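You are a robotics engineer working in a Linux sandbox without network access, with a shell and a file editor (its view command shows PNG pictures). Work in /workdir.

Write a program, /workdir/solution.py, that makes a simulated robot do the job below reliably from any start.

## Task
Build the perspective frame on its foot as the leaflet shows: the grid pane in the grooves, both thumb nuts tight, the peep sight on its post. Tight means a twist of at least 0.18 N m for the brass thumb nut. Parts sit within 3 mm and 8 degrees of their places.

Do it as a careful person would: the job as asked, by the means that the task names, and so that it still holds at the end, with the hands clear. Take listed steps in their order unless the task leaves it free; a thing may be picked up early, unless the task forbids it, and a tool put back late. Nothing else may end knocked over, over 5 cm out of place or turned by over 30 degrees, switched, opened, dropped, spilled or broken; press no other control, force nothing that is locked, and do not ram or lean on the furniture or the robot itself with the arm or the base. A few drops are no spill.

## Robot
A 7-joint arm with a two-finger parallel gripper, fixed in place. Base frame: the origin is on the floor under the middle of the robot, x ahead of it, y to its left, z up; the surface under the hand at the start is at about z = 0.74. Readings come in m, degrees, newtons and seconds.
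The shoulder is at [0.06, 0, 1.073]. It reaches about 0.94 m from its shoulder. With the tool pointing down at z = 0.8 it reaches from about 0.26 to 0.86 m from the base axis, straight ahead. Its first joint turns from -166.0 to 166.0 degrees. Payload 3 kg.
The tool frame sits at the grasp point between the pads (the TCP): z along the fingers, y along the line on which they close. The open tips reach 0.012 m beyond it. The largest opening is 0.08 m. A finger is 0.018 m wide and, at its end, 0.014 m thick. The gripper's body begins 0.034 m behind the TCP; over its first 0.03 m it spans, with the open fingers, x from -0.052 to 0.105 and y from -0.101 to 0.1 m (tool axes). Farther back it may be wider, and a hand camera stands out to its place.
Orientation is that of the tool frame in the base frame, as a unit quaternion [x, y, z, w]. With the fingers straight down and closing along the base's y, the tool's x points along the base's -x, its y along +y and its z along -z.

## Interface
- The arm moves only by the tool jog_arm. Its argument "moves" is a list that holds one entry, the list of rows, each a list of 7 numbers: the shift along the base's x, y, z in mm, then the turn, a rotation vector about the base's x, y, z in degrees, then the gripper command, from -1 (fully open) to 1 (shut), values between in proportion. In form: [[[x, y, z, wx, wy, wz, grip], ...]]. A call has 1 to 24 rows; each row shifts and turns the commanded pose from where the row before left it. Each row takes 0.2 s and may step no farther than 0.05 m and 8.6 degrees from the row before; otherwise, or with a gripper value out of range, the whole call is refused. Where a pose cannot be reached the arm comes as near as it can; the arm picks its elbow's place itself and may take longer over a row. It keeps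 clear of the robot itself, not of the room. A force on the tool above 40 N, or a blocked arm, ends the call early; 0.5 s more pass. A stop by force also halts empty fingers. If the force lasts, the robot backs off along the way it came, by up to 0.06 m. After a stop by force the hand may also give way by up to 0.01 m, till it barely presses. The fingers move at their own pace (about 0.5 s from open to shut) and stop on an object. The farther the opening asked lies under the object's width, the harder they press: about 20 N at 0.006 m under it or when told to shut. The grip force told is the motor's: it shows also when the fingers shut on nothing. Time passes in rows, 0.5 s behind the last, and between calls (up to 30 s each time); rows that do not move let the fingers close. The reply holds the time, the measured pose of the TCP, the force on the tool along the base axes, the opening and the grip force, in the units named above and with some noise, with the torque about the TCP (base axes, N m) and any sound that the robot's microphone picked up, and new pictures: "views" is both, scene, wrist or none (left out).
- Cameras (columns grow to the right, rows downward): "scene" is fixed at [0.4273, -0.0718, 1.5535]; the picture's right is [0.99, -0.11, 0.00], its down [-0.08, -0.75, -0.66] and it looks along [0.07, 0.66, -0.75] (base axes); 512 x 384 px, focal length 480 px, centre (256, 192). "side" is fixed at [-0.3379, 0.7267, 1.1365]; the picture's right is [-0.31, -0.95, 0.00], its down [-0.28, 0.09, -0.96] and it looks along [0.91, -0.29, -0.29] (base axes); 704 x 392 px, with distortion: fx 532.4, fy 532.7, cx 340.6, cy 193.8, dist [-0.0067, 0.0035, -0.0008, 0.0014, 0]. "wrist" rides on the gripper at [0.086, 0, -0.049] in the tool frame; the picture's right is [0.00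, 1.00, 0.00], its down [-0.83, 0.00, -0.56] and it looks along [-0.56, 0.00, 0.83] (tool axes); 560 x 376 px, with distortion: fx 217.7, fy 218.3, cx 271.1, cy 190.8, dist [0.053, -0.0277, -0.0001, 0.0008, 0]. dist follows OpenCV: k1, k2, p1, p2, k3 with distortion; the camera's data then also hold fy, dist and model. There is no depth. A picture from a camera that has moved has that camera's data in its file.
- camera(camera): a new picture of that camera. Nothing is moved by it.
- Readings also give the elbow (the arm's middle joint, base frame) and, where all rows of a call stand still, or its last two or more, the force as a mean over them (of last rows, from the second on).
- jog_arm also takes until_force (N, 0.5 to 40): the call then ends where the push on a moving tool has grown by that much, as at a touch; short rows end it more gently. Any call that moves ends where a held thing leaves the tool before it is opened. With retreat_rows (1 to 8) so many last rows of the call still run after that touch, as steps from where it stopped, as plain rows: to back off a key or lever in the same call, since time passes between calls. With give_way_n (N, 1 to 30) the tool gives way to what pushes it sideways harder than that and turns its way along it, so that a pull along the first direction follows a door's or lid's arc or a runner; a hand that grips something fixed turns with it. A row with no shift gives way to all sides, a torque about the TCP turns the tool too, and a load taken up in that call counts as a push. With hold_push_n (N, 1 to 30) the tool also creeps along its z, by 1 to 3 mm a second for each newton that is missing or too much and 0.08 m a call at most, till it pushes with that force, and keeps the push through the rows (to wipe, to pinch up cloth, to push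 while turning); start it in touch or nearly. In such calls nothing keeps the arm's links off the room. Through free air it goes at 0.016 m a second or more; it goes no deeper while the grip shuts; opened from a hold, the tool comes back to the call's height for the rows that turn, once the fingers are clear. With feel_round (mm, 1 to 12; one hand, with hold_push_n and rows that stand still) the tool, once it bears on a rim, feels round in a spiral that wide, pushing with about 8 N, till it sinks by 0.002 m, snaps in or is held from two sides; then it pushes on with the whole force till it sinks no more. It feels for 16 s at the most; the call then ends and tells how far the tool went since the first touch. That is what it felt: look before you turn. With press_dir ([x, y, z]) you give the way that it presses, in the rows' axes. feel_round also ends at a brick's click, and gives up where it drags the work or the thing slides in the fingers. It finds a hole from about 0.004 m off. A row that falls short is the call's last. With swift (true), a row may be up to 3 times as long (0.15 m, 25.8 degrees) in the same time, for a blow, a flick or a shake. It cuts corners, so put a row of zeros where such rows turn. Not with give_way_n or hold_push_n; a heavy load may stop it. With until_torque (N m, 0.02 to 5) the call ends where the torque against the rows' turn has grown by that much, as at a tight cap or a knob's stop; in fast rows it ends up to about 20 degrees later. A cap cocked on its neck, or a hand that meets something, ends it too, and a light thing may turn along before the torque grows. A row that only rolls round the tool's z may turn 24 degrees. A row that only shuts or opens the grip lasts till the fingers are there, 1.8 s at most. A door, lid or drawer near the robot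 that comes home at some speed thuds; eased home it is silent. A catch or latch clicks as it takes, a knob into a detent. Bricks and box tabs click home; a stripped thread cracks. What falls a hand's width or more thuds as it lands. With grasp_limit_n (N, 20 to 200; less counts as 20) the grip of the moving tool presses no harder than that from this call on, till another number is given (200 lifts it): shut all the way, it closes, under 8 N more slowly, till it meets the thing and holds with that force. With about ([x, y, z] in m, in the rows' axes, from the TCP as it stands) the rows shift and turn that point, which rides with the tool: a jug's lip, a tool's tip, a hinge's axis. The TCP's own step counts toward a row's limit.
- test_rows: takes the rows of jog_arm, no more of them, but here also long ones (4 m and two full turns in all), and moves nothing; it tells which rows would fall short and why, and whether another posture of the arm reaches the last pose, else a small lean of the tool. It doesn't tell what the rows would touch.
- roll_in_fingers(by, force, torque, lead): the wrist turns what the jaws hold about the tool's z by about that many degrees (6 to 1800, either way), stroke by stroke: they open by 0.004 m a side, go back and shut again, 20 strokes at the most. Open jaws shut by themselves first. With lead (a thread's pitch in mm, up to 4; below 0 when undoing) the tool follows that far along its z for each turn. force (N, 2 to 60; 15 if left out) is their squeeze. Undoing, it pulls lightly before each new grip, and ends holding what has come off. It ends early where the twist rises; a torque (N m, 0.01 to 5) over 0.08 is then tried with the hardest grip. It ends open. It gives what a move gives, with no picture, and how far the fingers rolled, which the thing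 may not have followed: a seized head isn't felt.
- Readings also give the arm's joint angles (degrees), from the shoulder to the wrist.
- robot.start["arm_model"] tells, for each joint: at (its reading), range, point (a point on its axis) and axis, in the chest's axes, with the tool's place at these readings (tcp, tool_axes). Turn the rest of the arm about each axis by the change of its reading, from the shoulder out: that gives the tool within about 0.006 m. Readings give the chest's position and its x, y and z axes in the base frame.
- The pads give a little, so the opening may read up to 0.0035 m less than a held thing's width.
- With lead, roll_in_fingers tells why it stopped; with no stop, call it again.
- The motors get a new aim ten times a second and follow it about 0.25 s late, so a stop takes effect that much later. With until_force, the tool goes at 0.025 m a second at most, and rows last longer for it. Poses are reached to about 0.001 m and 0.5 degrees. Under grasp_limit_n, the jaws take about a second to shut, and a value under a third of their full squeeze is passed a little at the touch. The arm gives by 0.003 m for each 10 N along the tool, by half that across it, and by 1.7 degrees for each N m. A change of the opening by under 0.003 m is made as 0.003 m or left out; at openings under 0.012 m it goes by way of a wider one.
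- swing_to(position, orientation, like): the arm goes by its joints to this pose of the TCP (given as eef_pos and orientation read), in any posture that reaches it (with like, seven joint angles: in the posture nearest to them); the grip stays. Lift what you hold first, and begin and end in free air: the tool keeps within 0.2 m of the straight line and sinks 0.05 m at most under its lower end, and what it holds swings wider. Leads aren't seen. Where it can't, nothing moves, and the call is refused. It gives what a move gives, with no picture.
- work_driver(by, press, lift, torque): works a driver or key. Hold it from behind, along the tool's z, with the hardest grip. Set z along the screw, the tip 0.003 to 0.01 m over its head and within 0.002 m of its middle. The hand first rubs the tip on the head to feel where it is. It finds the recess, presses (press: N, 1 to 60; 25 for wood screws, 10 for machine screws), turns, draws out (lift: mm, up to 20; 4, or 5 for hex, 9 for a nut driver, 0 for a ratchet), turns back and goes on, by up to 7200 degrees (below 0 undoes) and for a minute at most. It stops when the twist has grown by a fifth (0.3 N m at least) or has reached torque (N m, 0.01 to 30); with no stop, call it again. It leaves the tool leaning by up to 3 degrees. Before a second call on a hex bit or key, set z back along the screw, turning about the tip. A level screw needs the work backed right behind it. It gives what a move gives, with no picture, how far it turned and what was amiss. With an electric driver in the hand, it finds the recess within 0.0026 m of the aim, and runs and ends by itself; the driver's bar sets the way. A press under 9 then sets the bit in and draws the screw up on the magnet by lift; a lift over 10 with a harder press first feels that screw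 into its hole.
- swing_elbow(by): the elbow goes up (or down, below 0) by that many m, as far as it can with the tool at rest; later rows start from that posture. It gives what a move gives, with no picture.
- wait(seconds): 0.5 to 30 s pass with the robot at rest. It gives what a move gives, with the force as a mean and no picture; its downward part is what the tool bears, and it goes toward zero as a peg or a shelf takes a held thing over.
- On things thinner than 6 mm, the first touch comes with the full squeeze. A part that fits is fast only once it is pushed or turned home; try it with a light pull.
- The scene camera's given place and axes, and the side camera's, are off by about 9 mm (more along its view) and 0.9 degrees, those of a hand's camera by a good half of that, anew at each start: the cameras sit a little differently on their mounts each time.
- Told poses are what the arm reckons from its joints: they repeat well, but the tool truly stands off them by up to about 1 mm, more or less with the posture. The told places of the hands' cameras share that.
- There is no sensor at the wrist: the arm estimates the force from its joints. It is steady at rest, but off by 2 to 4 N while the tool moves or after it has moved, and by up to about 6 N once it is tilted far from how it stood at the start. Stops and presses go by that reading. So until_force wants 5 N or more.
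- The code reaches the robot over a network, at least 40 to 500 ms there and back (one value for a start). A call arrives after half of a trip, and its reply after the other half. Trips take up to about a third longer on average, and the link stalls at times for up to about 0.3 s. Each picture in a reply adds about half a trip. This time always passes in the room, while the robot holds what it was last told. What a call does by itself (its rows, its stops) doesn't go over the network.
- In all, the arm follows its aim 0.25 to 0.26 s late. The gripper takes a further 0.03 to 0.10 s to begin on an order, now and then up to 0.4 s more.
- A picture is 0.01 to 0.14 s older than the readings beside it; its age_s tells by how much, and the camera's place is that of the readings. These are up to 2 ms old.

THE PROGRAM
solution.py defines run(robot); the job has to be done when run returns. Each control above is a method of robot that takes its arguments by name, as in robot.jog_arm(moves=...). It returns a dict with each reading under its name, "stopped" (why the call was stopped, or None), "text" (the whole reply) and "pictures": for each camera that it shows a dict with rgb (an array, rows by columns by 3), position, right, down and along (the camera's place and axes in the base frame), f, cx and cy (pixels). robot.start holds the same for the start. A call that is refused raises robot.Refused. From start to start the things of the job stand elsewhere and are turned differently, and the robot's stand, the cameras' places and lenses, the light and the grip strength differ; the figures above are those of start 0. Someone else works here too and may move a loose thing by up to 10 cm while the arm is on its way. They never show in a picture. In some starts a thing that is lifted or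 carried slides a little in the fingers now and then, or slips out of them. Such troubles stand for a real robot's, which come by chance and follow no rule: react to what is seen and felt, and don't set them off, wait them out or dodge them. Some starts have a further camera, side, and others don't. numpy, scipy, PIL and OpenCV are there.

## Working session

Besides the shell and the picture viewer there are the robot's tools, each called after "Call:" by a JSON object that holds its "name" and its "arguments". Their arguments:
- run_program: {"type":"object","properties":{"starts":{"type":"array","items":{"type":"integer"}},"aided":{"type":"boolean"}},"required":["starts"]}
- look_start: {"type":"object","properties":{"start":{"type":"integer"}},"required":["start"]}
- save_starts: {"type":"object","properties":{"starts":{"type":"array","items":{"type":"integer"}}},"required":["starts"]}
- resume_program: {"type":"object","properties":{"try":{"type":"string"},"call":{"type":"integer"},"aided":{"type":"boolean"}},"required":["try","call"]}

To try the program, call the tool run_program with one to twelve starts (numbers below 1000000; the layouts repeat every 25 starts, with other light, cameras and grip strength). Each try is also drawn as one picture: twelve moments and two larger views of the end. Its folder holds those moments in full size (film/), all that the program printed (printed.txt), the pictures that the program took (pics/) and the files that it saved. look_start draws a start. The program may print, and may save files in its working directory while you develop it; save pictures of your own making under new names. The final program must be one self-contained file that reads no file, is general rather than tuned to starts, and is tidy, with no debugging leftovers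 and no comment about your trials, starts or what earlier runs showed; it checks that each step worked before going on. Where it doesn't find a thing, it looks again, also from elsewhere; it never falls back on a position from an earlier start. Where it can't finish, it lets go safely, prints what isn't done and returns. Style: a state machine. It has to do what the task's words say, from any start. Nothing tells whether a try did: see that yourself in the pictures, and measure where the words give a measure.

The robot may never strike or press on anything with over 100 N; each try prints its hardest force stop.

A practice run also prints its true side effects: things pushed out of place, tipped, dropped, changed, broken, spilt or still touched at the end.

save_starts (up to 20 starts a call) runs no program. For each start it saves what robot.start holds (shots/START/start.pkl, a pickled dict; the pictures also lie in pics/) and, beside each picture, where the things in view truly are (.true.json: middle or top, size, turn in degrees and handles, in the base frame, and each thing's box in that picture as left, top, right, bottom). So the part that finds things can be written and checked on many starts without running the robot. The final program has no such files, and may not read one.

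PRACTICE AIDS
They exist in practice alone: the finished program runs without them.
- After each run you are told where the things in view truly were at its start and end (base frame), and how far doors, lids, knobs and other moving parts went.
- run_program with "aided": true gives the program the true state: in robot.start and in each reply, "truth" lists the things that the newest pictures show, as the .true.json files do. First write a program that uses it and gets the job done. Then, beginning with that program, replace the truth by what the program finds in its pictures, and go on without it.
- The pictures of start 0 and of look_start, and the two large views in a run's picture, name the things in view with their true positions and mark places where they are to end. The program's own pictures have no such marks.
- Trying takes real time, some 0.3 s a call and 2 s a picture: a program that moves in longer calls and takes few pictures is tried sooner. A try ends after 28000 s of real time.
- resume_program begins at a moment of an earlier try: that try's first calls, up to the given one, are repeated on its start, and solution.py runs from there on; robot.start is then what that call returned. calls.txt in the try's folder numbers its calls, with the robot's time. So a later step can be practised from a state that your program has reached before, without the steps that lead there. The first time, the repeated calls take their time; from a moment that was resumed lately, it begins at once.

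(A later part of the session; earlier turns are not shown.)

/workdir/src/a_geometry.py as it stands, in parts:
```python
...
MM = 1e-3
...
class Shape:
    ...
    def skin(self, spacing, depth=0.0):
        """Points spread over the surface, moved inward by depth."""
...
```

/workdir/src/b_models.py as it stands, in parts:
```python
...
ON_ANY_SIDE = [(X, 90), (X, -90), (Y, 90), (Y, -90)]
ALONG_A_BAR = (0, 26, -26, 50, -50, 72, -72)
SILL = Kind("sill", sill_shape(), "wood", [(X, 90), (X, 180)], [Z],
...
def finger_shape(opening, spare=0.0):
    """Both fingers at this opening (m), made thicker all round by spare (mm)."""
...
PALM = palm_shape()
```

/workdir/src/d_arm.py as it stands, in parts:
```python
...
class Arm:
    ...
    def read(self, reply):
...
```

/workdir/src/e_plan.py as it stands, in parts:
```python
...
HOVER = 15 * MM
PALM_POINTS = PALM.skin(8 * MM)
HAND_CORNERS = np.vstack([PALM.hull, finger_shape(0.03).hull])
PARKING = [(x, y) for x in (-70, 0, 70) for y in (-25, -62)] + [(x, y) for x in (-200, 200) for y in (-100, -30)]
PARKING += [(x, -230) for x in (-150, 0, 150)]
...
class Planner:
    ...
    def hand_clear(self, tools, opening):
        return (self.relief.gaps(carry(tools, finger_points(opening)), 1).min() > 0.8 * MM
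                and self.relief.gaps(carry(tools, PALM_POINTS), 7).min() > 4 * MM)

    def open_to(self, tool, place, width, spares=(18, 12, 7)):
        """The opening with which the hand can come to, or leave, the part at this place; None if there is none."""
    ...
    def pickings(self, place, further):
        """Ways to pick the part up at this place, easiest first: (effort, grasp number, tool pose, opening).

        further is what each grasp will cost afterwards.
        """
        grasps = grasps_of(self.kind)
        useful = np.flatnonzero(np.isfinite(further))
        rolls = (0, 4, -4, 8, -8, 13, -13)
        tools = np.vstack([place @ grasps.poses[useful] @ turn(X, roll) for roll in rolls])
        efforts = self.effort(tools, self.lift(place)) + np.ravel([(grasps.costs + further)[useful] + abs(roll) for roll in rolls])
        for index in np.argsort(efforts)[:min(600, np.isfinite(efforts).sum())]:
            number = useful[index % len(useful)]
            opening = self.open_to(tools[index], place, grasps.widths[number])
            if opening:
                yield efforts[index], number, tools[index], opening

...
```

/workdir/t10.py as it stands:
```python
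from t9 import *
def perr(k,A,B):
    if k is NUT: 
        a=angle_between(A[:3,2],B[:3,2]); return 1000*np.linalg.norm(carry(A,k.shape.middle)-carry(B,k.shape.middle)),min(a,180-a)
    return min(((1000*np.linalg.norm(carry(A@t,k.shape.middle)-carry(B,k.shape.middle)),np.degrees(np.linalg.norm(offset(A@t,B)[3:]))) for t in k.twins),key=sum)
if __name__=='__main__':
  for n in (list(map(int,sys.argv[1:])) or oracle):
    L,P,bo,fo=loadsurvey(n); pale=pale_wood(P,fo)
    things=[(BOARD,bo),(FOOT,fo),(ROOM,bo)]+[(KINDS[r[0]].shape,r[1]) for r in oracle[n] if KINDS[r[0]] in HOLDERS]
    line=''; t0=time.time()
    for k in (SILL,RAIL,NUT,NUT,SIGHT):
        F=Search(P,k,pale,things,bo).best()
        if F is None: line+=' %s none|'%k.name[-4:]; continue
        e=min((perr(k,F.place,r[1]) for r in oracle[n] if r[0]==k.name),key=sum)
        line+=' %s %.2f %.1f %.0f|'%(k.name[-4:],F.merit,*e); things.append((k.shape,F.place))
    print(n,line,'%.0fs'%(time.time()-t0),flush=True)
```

```bash
cd /workdir && python - <<'E'
s=open('src/e_plan.py').read()
s=s.replace('PALM_POINTS = PALM.skin(8 * MM)','PALM_POINTS = PALM.skin(7 * MM)')
s=s.replace('PALM_POINTS), 7).min() > 4 * MM','PALM_POINTS), 5).min() > 4 * MM')
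s=s.replace('''            opening = self.open_to(tools[index], place, grasps.widths[number])
''','''            opening = further[number] < np.inf and self.open_to(tools[index], place, grasps.widths[number])
''')
s=s.replace("HAND_CORNERS = np.vstack([PALM.hull, finger_shape(0.03).hull])\n","")
open('src/e_plan.py','w').write(s)
s=open('src/b_models.py').read()
s=s.replace('ALONG_A_BAR = (0, 26, -26,','ALONG_A_BAR = (0, 28.5, -28.5,')
open('src/b_models.py','w').write(s)
E
export OMP_NUM_THREADS=1; (timeout 500 python t13.py 100 101 102 103 104 105 107 108 > /tmp/a.txt 2>&1 &  timeout 500 python t13.py 110 111 114 115 121 122 123 > /tmp/b.txt 2>&1; wait); cat /tmp/a.txt /tmp/b.txt | cut -c1-190
```

```text
== 100
sill         1.5 g[-28.   0.  14.] w27 op45 (-170,-29,27) z[-0.  0. -1.] cam90 roll0 seat 0.0 lean 0.0 (-29,60,51) z[ 0.  0. -1.] cam0 0.7s
right stile  1.7 g[  0.   0. 104.] w18 op36 (-303,-50,117) z[-0.  0. -1.] cam1 roll0 seat 0.0 lean 0.0 (87,60,152) z[ 0.  0. -1.] cam-180 0.8s
left stile   4.5 g[  0.  -1. 101.] w23 op41 (-303,49,113) z[-0.    0.38 -0.92] cam-90 roll-0 seat 1.3 lean 0.0 (-88,58,148) z[-0.    0.38 -0.92] cam-90 0.2s
grid pane    5.3 g[-50.   0.  99.] w4 op22 (190,91,116) z[ 0.26  0.   -0.97] cam180 roll-0 seat 3.7 lean 0.0 (-50,60,147) z[ 0.26  0.   -0.97] cam-180 1.0s
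head rail    1.7 g[ 0.  0. 12.] w18 op36 (-235,-0,25) z[-0.  0. -1.] cam-90 roll-0 seat 0.0 lean 0.0 (-0,60,170) z[ 0.  0. -1.] cam-180 0.7s
right thumb  1.5 g[ 0.  0. 13.] w27 op45 (263,-24,26) z[-0.  0. -1.] cam-172 roll0 seat 0.0 lean 0.0 (90,60,183) z[ 0.  0. -1.] cam-15 0.8s
left thumb n 1.6 g[ 0.  0. 13.] w27 op45 (305,-82,26) z[-0.  0. -1.] cam164 roll-0 seat 0.1 lean 0.0 (-90,60,183) z[ 0.  0. -1.] cam-30 0.3s
post         0.4 g[ 0.  0. 41.] w10 op28 (200,-0,57) z[-0.  0. -1.] cam1 roll0 seat 0.0 lean 0.0 (-0,-68,66) z[ 0.  0. -1.] cam0 0.2s
peep sight   31.7 g[ 0.  8. 12.] w20 op38 (93,-198,16) z[ 0.02  0.63 -0.78] cam88 roll-0 seat 19.4 lean 0.0 (-0,-76,97) z[-0.    0.87 -0.5 ] cam-90 1.5s
== 101
sill         1.5 g[28.  0. 14.] w27 op45 (-187,-17,27) z[ 0.  0. -1.] cam77 roll-0 seat 0.0 lean 0.0 (29,60,51) z[ 0.  0. -1.] cam180 0.4s
right stile  1.7 g[  0.   0. 104.] w18 op36 (-303,-50,117) z[ 0.  0. -1.] cam1 roll0 seat 0.0 lean 0.0 (88,60,152) z[ 0.  0. -1.] cam180 0.6s
left stile   4.8 g[  0.  -2. 104.] w23 op41 (-304,48,116) z[-0.    0.38 -0.92] cam-90 roll-0 seat 1.3 lean 0.0 (-87,58,151) z[ 0.    0.38 -0.92] cam-90 0.2s
grid pane    5.2 g[-50.   0.  99.] w4 op22 (190,91,116) z[ 0.26 -0.   -0.97] cam180 roll0 seat 0.5 lean 0.0 (50,60,147) z[-0.26  0.   -0.97] cam-0 0.8s
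head rail    2.6 g[50.  0. 12.] w18 op36 (-351,-175,13) z[ 0.  0. -1.] cam90 roll0 seat 0.0 lean 0.0 (50,60,170) z[ 0.  0. -1.] cam180 0.6s
right thumb  1.6 g[ 0.  0. 13.] w27 op45 (232,-96,26) z[ 0.  0. -1.] cam-8 roll-0 seat 0.0 lean 0.0 (90,60,183) z[ 0.  0. -1.] cam-75 0.9s
left thumb n 15.1 g[ 3.  5. 14.] w27 op34 (352,-114,22) z[-0.33 -0.13 -0.93] cam-21 roll-0 VIA 4.2 (-74,-27,54) z[ 0.4   0.23 -0.89] cam30 0.7s
post         0.4 g[ 0.  0. 41.] w10 op28 (200,-0,57) z[ 0.  0. -1.] cam0 roll0 seat 0.0 lean 0.0 (-0,-68,65) z[ 0.  0. -1.] cam-0 0.1s
peep sight   0.4 g[ 0.  0. 30.] w5 op23 (333,19,43) z[ 0.  0. -1.] cam157 roll0 seat 0.0 lean 0.0 (-0,-68,115) z[ 0.  0. -1.] cam180 0.1s
== 102
sill         1.5 g[-28.   0.  14.] w27 op45 (-170,-29,27) z[-0.  0. -1.] cam90 roll0 seat 0.0 lean 0.0 (-29,60,51) z[ 0.  0. -1.] cam-0 0.4s
right stile  1.7 g[  0.   0. 104.] w18 op36 (-303,-50,116) z[-0.  0. -1.] cam-0 roll-0 seat 0.0 lean 0.0 (87,60,152) z[ 0.  0. -1.] cam180 0.6s
left stile   4.5 g[  0.  -1. 101.] w23 op41 (-303,49,113) z[-0.    0.38 -0.92] cam-90 roll0 seat 1.3 lean 0.0 (-88,59,148) z[ 0.    0.38 -0.92] cam-90 0.2s
grid pane    5.2 g[-50.   0.  99.] w4 op22 (190,91,116) z[ 0.26 -0.   -0.97] cam180 roll-0 seat 0.5 lean 0.0 (50,60,147) z[-0.26  0.   -0.97] cam-0 0.8s
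head rail    6.1 g[-48.   0.  15.] w18 op25 (-121,-165,24) z[ 0.26  0.4  -0.88] cam0 roll0 seat 0.5 lean 0.0 (-48,60,172) z[-0.26  0.   -0.97] cam180 0.5s
right thumb  1.5 g[ 0.  0. 13.] w27 op45 (267,48,26) z[-0.  0. -1.] cam-90 roll-0 seat 0.0 lean 0.0 (90,60,183) z[ 0.  0. -1.] cam-15 0.6s
left thumb n 2.2 g[ 0.  0. 13.] w27 op45 (179,-124,26) z[-0.  0. -1.] cam-112 roll-0 seat 0.1 lean 0.0 (-90,60,183) z[ 0.  0. -1.] cam-30 0.3s
post         0.4 g[ 0.  0. 41.] w10 op28 (200,-0,57) z[-0.  0. -1.] cam-179 roll0 seat 0.0 lean 0.0 (-0,-68,66) z[ 0.  0. -1.] cam180 0.1s
the peep sight NONE 1.1s
== 103
sill         1.5 g[-28.   0.  14.] w27 op45 (-170,-29,27) z[ 0.  0. -1.] cam90 roll0 seat 0.0 lean 0.0 (-29,60,51) z[ 0.  0. -1.] cam-0 0.4s
right stile  2.0 g[  1.   0. 104.] w18 op36 (-302,-50,117) z[-0.13 -0.   -0.99] cam1 roll-0 seat 0.2 lean 0.0 (87,60,152) z[ 0.13  0.   -0.99] cam180 0.8s
left stile   2.4 g[  0.  -1. 104.] w23 op41 (-303,49,117) z[ 0.    0.13 -0.99] cam90 roll0 seat 0.1 lean 0.0 (-88,59,152) z[ 0.    0.13 -0.99] cam90 0.3s
grid pane    9.3 g[-51.   0. 102.] w4 op22 (189,91,119) z[ 0.26  0.07 -0.96] cam-0 roll4 seat 4.2 lean 1.5 (51,60,150) z[-0.26  0.03 -0.97] cam-180 0.9s
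head rail    1.7 g[ 0.  0. 12.] w18 op36 (-235,-0,25) z[ 0.  0. -1.] cam90 roll-0 seat 0.0 lean 0.0 (-0,60,170) z[ 0.  0. -1.] cam-0 0.5s
right thumb  1.5 g[ 0.  0. 13.] w27 op45 (173,-81,26) z[ 0.  0. -1.] cam-130 roll0 seat 0.0 lean 0.0 (90,60,183) z[ 0.  0. -1.] cam-15 0.6s
left thumb n 5.0 g[ 0.  0. 16.] w27 op45 (354,-99,19) z[-0.53 -0.02 -0.85] cam174 roll-0 seat 0.0 lean 0.0 (-90,60,186) z[ 0.  0. -1.] cam60 0.3s
post         0.4 g[ 0.  0. 41.] w10 op28 (200,-0,57) z[ 0.  0. -1.] cam1 roll-0 seat 0.0 lean 0.0 (-0,-68,66) z[ 0.  0. -1.] cam-0 0.1s
peep sight   0.7 g[ 0.  0. 30.] w5 op23 (115,-141,43) z[-0.13 -0.03 -0.99] cam-167 roll-0 seat 0.1 lean 0.0 (-0,-68,116) z[ 0.13  0.   -0.99] cam-0 0.1s
== 104
sill         20.5 g[70.  0. 20.] w27 op45 (-181,-111,33) z[ 0.03 -0.26 -0.97] cam-84 roll0 seat 20.3 lean 7.5 (70,58,56) z[ 0.26  0.13 -0.96] cam-2 2.8s
right stile  11.0 g[ 0.  0. 80.] w18 op36 (-303,-50,93) z[ 0.  0. -1.] cam1 roll0 VIA 2.2 (-200,-100,92) z[ 0.  0. -1.] cam120 2.0s
left stile   7.3 g[  0.  -2. 101.] w23 op41 (-303,49,113) z[-0.    0.5  -0.87] cam-90 roll0 seat 2.8 lean 0.0 (-87,58,148) z[ 0.    0.5  -0.87] cam-90 0.1s
grid pane    55.8 g[-54.   0. 107.] w4 op22 (186,91,124) z[ 0.49  0.22 -0.84] cam-0 roll13 VIA 22.6 (-47,-52,143) z[ 0.43  0.25 -0.87] cam30 0.7s
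head rail    16.9 g[-28.   0.  12.] w18 op36 (-248,-50,25) z[ 0.  0. -1.] cam-90 roll-0 seat 14.8 lean 3.0 (29,59,170) z[ 0.    0.05 -1.  ] cam-0 1.3s
right thumb  3.7 g[ 2. -2. 16.] w27 op45 (319,-90,28) z[-0.19  0.17 -0.97] cam-42 roll0 seat 0.9 lean 0.0 (92,58,185) z[-0.18  0.18 -0.97] cam-45 0.6s
left thumb n 7.7 g[ 2. -1. 16.] w27 op45 (53,-154,28) z[ 0.19  0.17 -0.97] cam-138 roll0 seat 2.6 lean 0.0 (-88,58,185) z[-0.22  0.13 -0.97] cam-30 0.3s
post         0.4 g[ 0.  0. 41.] w10 op28 (200,-0,57) z[ 0.  0. -1.] cam1 roll0 seat 0.0 lean 0.0 (0,-68,65) z[ 0.  0. -1.] cam-0 0.1s
peep sight   0.4 g[ 0.  0. 30.] w5 op23 (331,-35,43) z[ 0.  0. -1.] cam-47 roll0 seat 0.0 lean 0.0 (0,-68,115) z[ 0.  0. -1.] cam-0 0.1s
== 105
sill         1.5 g[-28.   0.  14.] w27 op45 (-170,-29,27) z[-0.  0. -1.] cam90 roll0 seat 0.0 lean 0.0 (-28,60,50) z[ 0.  0. -1.] cam0 0.4s
right stile  1.7 g[  0.   0. 104.] w18 op36 (-303,-50,116) z[-0.  0. -1.] cam0 roll-0 seat 0.0 lean 0.0 (88,60,151) z[ 0.  0. -1.] cam-180 0.6s
left stile   4.5 g[  0.  -1. 101.] w23 op41 (-303,49,113) z[-0.    0.38 -0.92] cam-90 roll-0 seat 1.3 lean 0.0 (-87,58,148) z[-0.    0.38 -0.92] cam-90 0.2s
grid pane    5.4 g[-50.   0.  99.] w4 op22 (190,91,116) z[ 0.26 -0.   -0.97] cam180 roll-0 seat 0.5 lean 0.0 (50,60,146) z[-0.26  0.   -0.97] cam0 0.8s
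the head rail NONE 0.7s
right thumb  2.5 g[ 0.  0. 13.] w27 op45 (121,-143,26) z[-0.  0. -1.] cam-8 roll0 seat 0.0 lean 0.0 (90,60,182) z[ 0.  0. -1.] cam-90 0.9s
left thumb n 15.3 g[ 1.  5. 14.] w27 op34 (351,-109,22) z[-0.32 -0.16 -0.93] cam-17 roll0 VIA 4.2 (74,-63,54) z[-0.45  0.12 -0.89] cam165 0.6s
post         0.4 g[ 0.  0. 41.] w10 op28 (200,-0,57) z[-0.  0. -1.] cam1 roll0 seat 0.0 lean 0.0 (0,-68,65) z[ 0.  0. -1.] cam0 0.1s
peep sight   0.5 g[ 0.  0. 30.] w5 op23 (264,-114,43) z[-0.  0. -1.] cam-67 roll0 seat 0.0 lean 0.0 (0,-68,115) z[ 0.  0. -1.] cam0 0.1s
== 107
sill         1.5 g[-28.   0.  14.] w27 op45 (-170,-29,27) z[-0.  0. -1.] cam90 roll0 seat 0.0 lean 0.0 (28,60,50) z[ 0.  0. -1.] cam-180 0.4s
right stile  1.9 g[  0.   0. 104.] w18 op36 (-303,-50,116) z[-0.  0. -1.] cam1 roll0 seat 0.0 lean 0.0 (87,60,151) z[ 0.  0. -1.] cam-180 1.3s
left stile   8.5 g[  0.  -5. 106.] w23 op41 (-304,46,118) z[ 0.    0.5  -0.87] cam-90 roll0 seat 3.0 lean 0.0 (-88,55,153) z[-0.    0.5  -0.87] cam-90 0.2s
grid pane    3.9 g[-50.   0.  99.] w4 op22 (190,90,116) z[ 0.13  0.   -0.99] cam0 roll0 seat 0.1 lean 0.0 (50,60,146) z[-0.13  0.   -0.99] cam-180 0.6s
head rail    2.7 g[-30.   0.  15.] w18 op36 (-240,-0,28) z[-0.03  0.13 -0.99] cam-78 roll-0 seat 0.1 lean 0.0 (30,60,172) z[-0.13  0.   -0.99] cam0 0.5s
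right thumb  1.7 g[ 0.  0. 13.] w27 op45 (319,-110,26) z[-0.  0. -1.] cam159 roll0 seat 0.0 lean 0.0 (90,60,182) z[ 0.  0. -1.] cam-180 1.1s
left thumb n 22.5 g[0. 3. 8.] w27 op34 (187,-171,17) z[-0.06 -0.25 -0.97] cam77 roll-0 VIA 13.0 (-72,-63,53) z[ 0.61  0.35 -0.71] cam30 1.0s
post         0.4 g[ 0.  0. 41.] w10 op28 (200,-0,57) z[-0.  0. -1.] cam0 roll-0 seat 0.0 lean 0.0 (-0,-68,65) z[ 0.  0. -1.] cam0 0.1s
peep sight   0.7 g[ 0.  0. 30.] w5 op23 (246,-132,43) z[ 0.1  -0.08 -0.99] cam-38 roll0 seat 0.1 lean 0.0 (-0,-68,115) z[-0.13  0.   -0.99] cam-180 0.1s
== 108
sill         1.5 g[-28.   0.  14.] w27 op45 (-170,-29,27) z[ 0.  0. -1.] cam90 roll0 seat 0.0 lean 0.0 (-28,60,50) z[ 0.  0. -1.] cam-0 0.4s
right stile  2.0 g[  1.   0. 104.] w18 op36 (-303,-50,116) z[-0.13 -0.   -0.99] cam1 roll-0 seat 0.3 lean 0.0 (87,60,151) z[ 0.13  0.   -0.99] cam180 0.7s
left stile   2.4 g[  0.  -1. 104.] w23 op41 (-304,49,116) z[-0.    0.13 -0.99] cam90 roll-0 seat 0.1 lean 0.0 (-87,59,151) z[ 0.    0.13 -0.99] cam90 0.3s
grid pane    9.4 g[-51.   0. 102.] w4 op22 (189,91,119) z[ 0.26  0.07 -0.96] cam0 roll4 seat 4.2 lean 1.5 (-51,60,149) z[ 0.26  0.03 -0.97] cam-0 0.9s
head rail    4.3 g[74.  0. 15.] w18 op36 (-247,84,27) z[ 0.01  0.26 -0.97] cam88 roll-0 seat 0.5 lean 0.0 (-74,60,172) z[ 0.26  0.   -0.97] cam-0 0.5s
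right thumb  1.8 g[ 0.  0. 13.] w27 op45 (231,-147,26) z[ 0.  0. -1.] cam155 roll0 seat 0.0 lean 0.0 (90,60,182) z[ 0.  0. -1.] cam30 0.6s
left thumb n 2.4 g[ 0.  0. 13.] w27 op45 (59,-140,25) z[ 0.  0. -1.] cam-145 roll0 seat 0.0 lean 0.0 (-90,60,182) z[ 0.  0. -1.] cam-150 0.3s
post         0.4 g[ 0.  0. 41.] w10 op28 (200,-0,57) z[ 0.  0. -1.] cam-179 roll-0 seat 0.0 lean 0.0 (0,-68,65) z[ 0.  0. -1.] cam180 0.1s
peep sight   0.5 g[ 0.  0. 30.] w5 op23 (170,-101,43) z[ 0.  0. -1.] cam-90 roll0 seat 0.0 lean 0.0 (0,-68,115) z[ 0.  0. -1.] cam180 0.1s
== 110
sill         1.5 g[-28.   0.  14.] w27 op45 (-170,-29,27) z[ 0.  0. -1.] cam90 roll0 seat 0.0 lean 0.0 (-28,60,50) z[ 0.  0. -1.] cam0 0.7s
right stile  2.4 g[  0.   1. 104.] w23 op41 (-303,-50,116) z[ 0.   -0.13 -0.99] cam91 roll-0 seat 0.1 lean 0.0 (88,59,151) z[ 0.    0.13 -0.99] cam-90 0.9s
left stile   1.8 g[  0.   0. 104.] w18 op36 (-304,50,116) z[ 0.  0. -1.] cam0 roll0 seat 0.0 lean 0.0 (-87,60,151) z[ 0.  0. -1.] cam0 0.7s
grid pane    18.3 g[-51.   0. 102.] w4 op22 (189,91,118) z[ 0.25  0.23 -0.94] cam-0 roll13 seat 4.2 lean 1.5 (-51,60,149) z[ 0.26  0.03 -0.97] cam-0 1.3s
head rail    1.7 g[ 0.  0. 12.] w18 op36 (-235,-1,25) z[ 0.  0. -1.] cam90 roll-0 seat 0.0 lean 0.0 (0,60,169) z[ 0.  0. -1.] cam0 0.7s
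right thumb  3.5 g[ 0.  0. 13.] w27 op45 (203,-73,26) z[ 0.  0. -1.] cam57 roll0 seat 1.9 lean 0.0 (90,60,182) z[ 0.  0. -1.] cam-45 1.0s
the left thumb nut NONE 0.5s
post         0.4 g[ 0.  0. 41.] w10 op28 (200,-0,57) z[ 0.  0. -1.] cam1 roll-0 seat 0.0 lean 0.0 (0,-68,65) z[ 0.  0. -1.] cam0 0.2s
peep sight   0.4 g[ 0.  0. 30.] w5 op23 (175,-136,43) z[ 0.  0. -1.] cam162 roll-0 seat 0.0 lean 0.0 (0,-68,115) z[ 0.  0. -1.] cam-180 0.3s
== 111
sill         1.5 g[-28.   0.  14.] w27 op45 (-170,-29,27) z[-0.  0. -1.] cam90 roll0 seat 0.0 lean 0.0 (-29,60,50) z[ 0.  0. -1.] cam0 0.4s
right stile  1.7 g[  0.   0. 104.] w18 op36 (-303,-50,116) z[-0.  0. -1.] cam0 roll-0 seat 0.0 lean 0.0 (87,60,151) z[ 0.  0. -1.] cam-180 0.6s
left stile   4.5 g[  0.  -1. 101.] w23 op41 (-304,49,113) z[ 0.    0.38 -0.92] cam-90 roll0 seat 1.3 lean 0.0 (-88,59,148) z[-0.    0.38 -0.92] cam-90 0.2s
grid pane    5.2 g[-50.   0.  99.] w4 op22 (190,91,116) z[ 0.26  0.   -0.97] cam-180 roll0 seat 3.7 lean 0.0 (-50,60,146) z[ 0.26  0.   -0.97] cam-180 0.8s
head rail    4.8 g[-26.   0.  15.] w18 op30 (-169,-168,24) z[ 0.25  0.34 -0.91] cam5 roll-0 seat 0.5 lean 0.0 (-26,60,172) z[-0.26  0.   -0.97] cam-180 0.6s
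right thumb  2.4 g[ 0.  0. 13.] w27 op45 (202,-146,26) z[-0.  0. -1.] cam175 roll-0 seat 0.0 lean 0.0 (90,60,182) z[ 0.  0. -1.] cam-45 0.8s
left thumb n 16.4 g[-2.  7. 12.] w27 op39 (87,-164,21) z[ 0.25 -0.03 -0.97] cam-79 roll0 VIA 5.7 (73,-63,58) z[-0.37  0.1  -0.92] cam165 0.5s
post         0.4 g[ 0.  0. 41.] w10 op28 (200,-0,57) z[-0.  0. -1.] cam1 roll-0 seat 0.0 lean 0.0 (-0,-68,65) z[ 0.  0. -1.] cam0 0.1s
peep sight   0.4 g[ 0.  0. 30.] w5 op23 (248,-3,43) z[-0.  0. -1.] cam-100 roll0 seat 0.0 lean 0.0 (-0,-68,115) z[ 0.  0. -1.] cam0 0.1s
== 114
sill         19.1 g[-28.   0.  17.] w27 op45 (-170,-29,30) z[ 0.  0. -1.] cam90 roll0 seat 17.3 lean 4.5 (29,59,53) z[ 0.    0.08 -1.  ] cam180 2.8s
right stile  11.9 g[ 1.  0. 83.] w18 op36 (-302,-50,96) z[-0.26 -0.   -0.97] cam1 roll0 VIA 2.6 (-200,-99,95) z[ 0.13 -0.22 -0.97] cam120 2.1s
left stile   12.7 g[  0.  -5. 105.] w23 op41 (-303,45,118) z[-0.    0.61 -0.79] cam-90 roll0 seat 4.8 lean 0.0 (-87,54,153) z[ 0.    0.61 -0.79] cam-90 0.1s
grid pane    42.2 g[-51.   0. 102.] w4 op22 (190,91,118) z[ 0.25  0.22 -0.94] cam-0 roll13 seat 20.2 lean 6.0 (51,59,149) z[-0.26  0.1  -0.96] cam-178 1.4s
head rail    17.8 g[-72.   0.   9.] w18 op36 (-230,-222,22) z[ 0.  0. -1.] cam102 roll-0 seat 14.9 lean 3.0 (72,59,166) z[ 0.    0.05 -1.  ] cam180 2.3s
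right thumb  3.7 g[ 2. -2. 16.] w27 op45 (229,-116,28) z[-0.04 -0.25 -0.97] cam80 roll0 seat 0.9 lean 0.0 (92,58,185) z[-0.18  0.18 -0.97] cam-45 0.5s
left thumb n 8.0 g[ 3. -2. 15.] w27 op45 (331,-112,28) z[ 0.3   0.24 -0.92] cam-142 roll0 seat 2.3 lean 0.0 (-87,58,185) z[-0.33  0.19 -0.92] cam-30 0.3s
post         0.4 g[ 0.  0. 41.] w10 op28 (200,-0,57) z[ 0.  0. -1.] cam-179 roll-0 seat 0.0 lean 0.0 (0,-68,65) z[ 0.  0. -1.] cam180 0.1s
peep sight   0.7 g[ 0.  0. 30.] w5 op23 (298,4,42) z[-0.02  0.13 -0.99] cam-79 roll0 seat 0.1 lean 0.0 (0,-68,115) z[-0.13  0.   -0.99] cam-0 0.1s
== 115
sill         1.5 g[-28.   0.  14.] w27 op45 (-176,-14,27) z[-0.  0. -1.] cam-113 roll-0 seat 0.0 lean 0.0 (-28,60,51) z[-0.  0. -1.] cam0 0.4s
right stile  1.9 g[  1.   0. 104.] w18 op36 (-302,-50,116) z[-0.13 -0.   -0.99] cam1 roll0 seat 0.2 lean 0.0 (87,60,152) z[ 0.13  0.   -0.99] cam-180 0.7s
left stile   2.4 g[  0.  -1. 104.] w23 op41 (-304,50,116) z[ 0.    0.13 -0.99] cam-90 roll0 seat 0.1 lean 0.0 (-87,59,152) z[-0.    0.13 -0.99] cam-90 0.3s
grid pane    9.3 g[-51.   0. 102.] w4 op22 (189,91,119) z[ 0.26  0.07 -0.96] cam-0 roll4 seat 4.2 lean 1.5 (-51,60,149) z[ 0.26  0.03 -0.97] cam-0 0.9s
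the head rail NONE 0.5s
right thumb  1.5 g[ 0.  0. 13.] w27 op45 (258,-49,26) z[-0.  0. -1.] cam-55 roll0 seat 0.0 lean 0.0 (90,60,183) z[-0.  0. -1.] cam165 0.4s
left thumb n 2.8 g[ 0.  0. 13.] w27 op45 (230,43,26) z[-0.  0. -1.] cam-120 roll0 seat 0.0 lean 0.0 (-90,60,183) z[-0.  0. -1.] cam105 0.2s
post         0.4 g[ 0.  0. 41.] w10 op28 (200,-0,57) z[-0.  0. -1.] cam0 roll-0 seat 0.0 lean 0.0 (0,-68,66) z[-0.  0. -1.] cam0 0.1s
peep sight   0.7 g[ 0.  0. 30.] w5 op23 (107,-131,43) z[-0.13 -0.02 -0.99] cam9 roll0 seat 0.1 lean 0.0 (0,-68,116) z[-0.13  0.   -0.99] cam0 0.1s
== 121
sill         1.5 g[-28.   0.  14.] w27 op45 (-169,-29,27) z[-0.  0. -1.] cam90 roll-0 seat 0.0 lean 0.0 (-28,60,51) z[-0.  0. -1.] cam-0 0.4s
right stile  1.7 g[  0.   0. 104.] w18 op36 (-303,-50,117) z[-0.  0. -1.] cam1 roll0 seat 0.0 lean 0.0 (88,60,152) z[-0.  0. -1.] cam180 0.6s
left stile   4.5 g[  0.  -1. 101.] w23 op41 (-303,49,113) z[-0.    0.38 -0.92] cam-90 roll0 seat 1.3 lean 0.0 (-87,58,148) z[ 0.    0.38 -0.92] cam-90 0.2s
grid pane    5.4 g[-50.   0.  99.] w4 op22 (190,91,116) z[ 0.26 -0.   -0.97] cam180 roll0 seat 0.5 lean 0.0 (50,60,147) z[-0.26  0.   -0.97] cam-0 0.8s
head rail    2.1 g[ 0.  0. 15.] w18 op36 (-250,-89,28) z[-0.  0. -1.] cam81 roll-0 seat 0.0 lean 0.0 (0,60,173) z[-0.  0. -1.] cam180 0.5s
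right thumb  1.5 g[0. 0. 1.] w27 op39 (372,-6,14) z[-0.  0. -1.] cam-135 roll0 seat 0.0 lean 0.0 (90,60,183) z[-0.  0. -1.] cam-0 0.4s
left thumb n 12.3 g[ 0.  0. 16.] w27 op45 (356,-64,19) z[-0.77  0.06 -0.63] cam175 roll-4 seat 0.1 lean 0.0 (-90,60,186) z[-0.  0. -1.] cam90 0.2s
post         0.4 g[ 0.  0. 41.] w10 op28 (200,-0,57) z[-0.  0. -1.] cam1 roll-0 seat 0.0 lean 0.0 (0,-68,66) z[-0.  0. -1.] cam-0 0.1s
peep sight   11.5 g[ 2.  0. 32.] w5 op23 (80,-200,18) z[-0.12  0.56 -0.82] cam102 roll-0 seat 4.2 lean 0.0 (2,-68,118) z[-0.71  0.   -0.71] cam-0 0.1s
== 122
sill         1.5 g[-28.   0.  14.] w27 op45 (-169,-29,27) z[-0.  0. -1.] cam90 roll0 seat 0.0 lean 0.0 (-28,60,51) z[-0.  0. -1.] cam-0 0.4s
right stile  1.7 g[  0.   0. 104.] w18 op36 (-303,-50,117) z[-0.  0. -1.] cam1 roll-0 seat 0.0 lean 0.0 (88,60,152) z[-0.  0. -1.] cam180 0.6s
left stile   12.4 g[ 0.  1. 83.] w23 op41 (-303,49,95) z[-0.    0.38 -0.92] cam90 roll-0 VIA 1.6 (-199,-30,95) z[-0.38  0.   -0.92] cam180 0.9s
grid pane    5.2 g[-50.   0.  99.] w4 op22 (190,91,116) z[ 0.26  0.   -0.97] cam180 roll-0 seat 0.5 lean 0.0 (50,60,147) z[-0.26  0.   -0.97] cam-0 0.8s
head rail    1.7 g[ 0.  0. 12.] w18 op36 (-235,-1,25) z[-0.  0. -1.] cam-90 roll0 seat 0.0 lean 0.0 (0,60,170) z[-0.  0. -1.] cam180 0.5s
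right thumb  1.5 g[ 0.  0. 13.] w27 op45 (296,-48,26) z[-0.  0. -1.] cam176 roll-0 seat 0.0 lean 0.0 (90,60,183) z[-0.  0. -1.] cam-75 0.7s
the left thumb nut NONE 0.5s
post         0.4 g[ 0.  0. 41.] w10 op28 (200,-0,57) z[-0.  0. -1.] cam-180 roll0 seat 0.0 lean 0.0 (0,-68,66) z[-0.  0. -1.] cam180 0.1s
peep sight   31.7 g[ 0.  8. 12.] w20 op38 (125,-200,16) z[ 0.07  0.63 -0.78] cam84 roll0 seat 19.4 lean 0.0 (0,-76,97) z[ 0.    0.87 -0.5 ] cam-90 1.4s
== 123
sill         1.5 g[-28.   0.  14.] w27 op45 (-170,-29,27) z[ 0. -0. -1.] cam90 roll-0 seat 0.0 lean 0.0 (-28,60,50) z[ 0.  0. -1.] cam-0 0.4s
right stile  2.0 g[  1.   0. 104.] w18 op36 (-302,-50,117) z[-0.13 -0.   -0.99] cam1 roll-0 seat 0.3 lean 0.0 (87,60,151) z[ 0.13  0.   -0.99] cam180 0.7s
left stile   2.4 g[  0.  -1. 104.] w23 op41 (-303,49,116) z[-0.    0.13 -0.99] cam-90 roll0 seat 0.1 lean 0.0 (-87,59,151) z[ 0.    0.13 -0.99] cam-90 0.3s
grid pane    9.4 g[-51.   0. 102.] w4 op22 (189,91,118) z[ 0.26  0.07 -0.96] cam-0 roll4 seat 8.0 lean 3.0 (-51,60,149) z[ 0.26  0.05 -0.96] cam-1 0.9s
head rail    1.7 g[ 0.  0. 12.] w18 op36 (-235,-0,25) z[ 0. -0. -1.] cam-90 roll-0 seat 0.0 lean 0.0 (0,60,169) z[ 0.  0. -1.] cam180 0.5s
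right thumb  7.1 g[ 0.  0. 16.] w27 op45 (307,24,29) z[ 0.02  0.07 -1.  ] cam162 roll-4 seat 0.0 lean 0.0 (90,60,185) z[ 0.  0. -1.] cam-60 0.4s
the left thumb nut NONE 0.2s
post         0.4 g[ 0.  0. 41.] w10 op28 (200,-0,57) z[ 0. -0. -1.] cam-179 roll0 seat 0.0 lean 0.0 (0,-68,65) z[ 0.  0. -1.] cam180 0.1s
peep sight   0.5 g[ 0.  0. 30.] w5 op23 (156,-103,42) z[ 0. -0. -1.] cam-150 roll0 seat 0.0 lean 0.0 (0,-68,115) z[ 0.  0. -1.] cam180 0.1s
```

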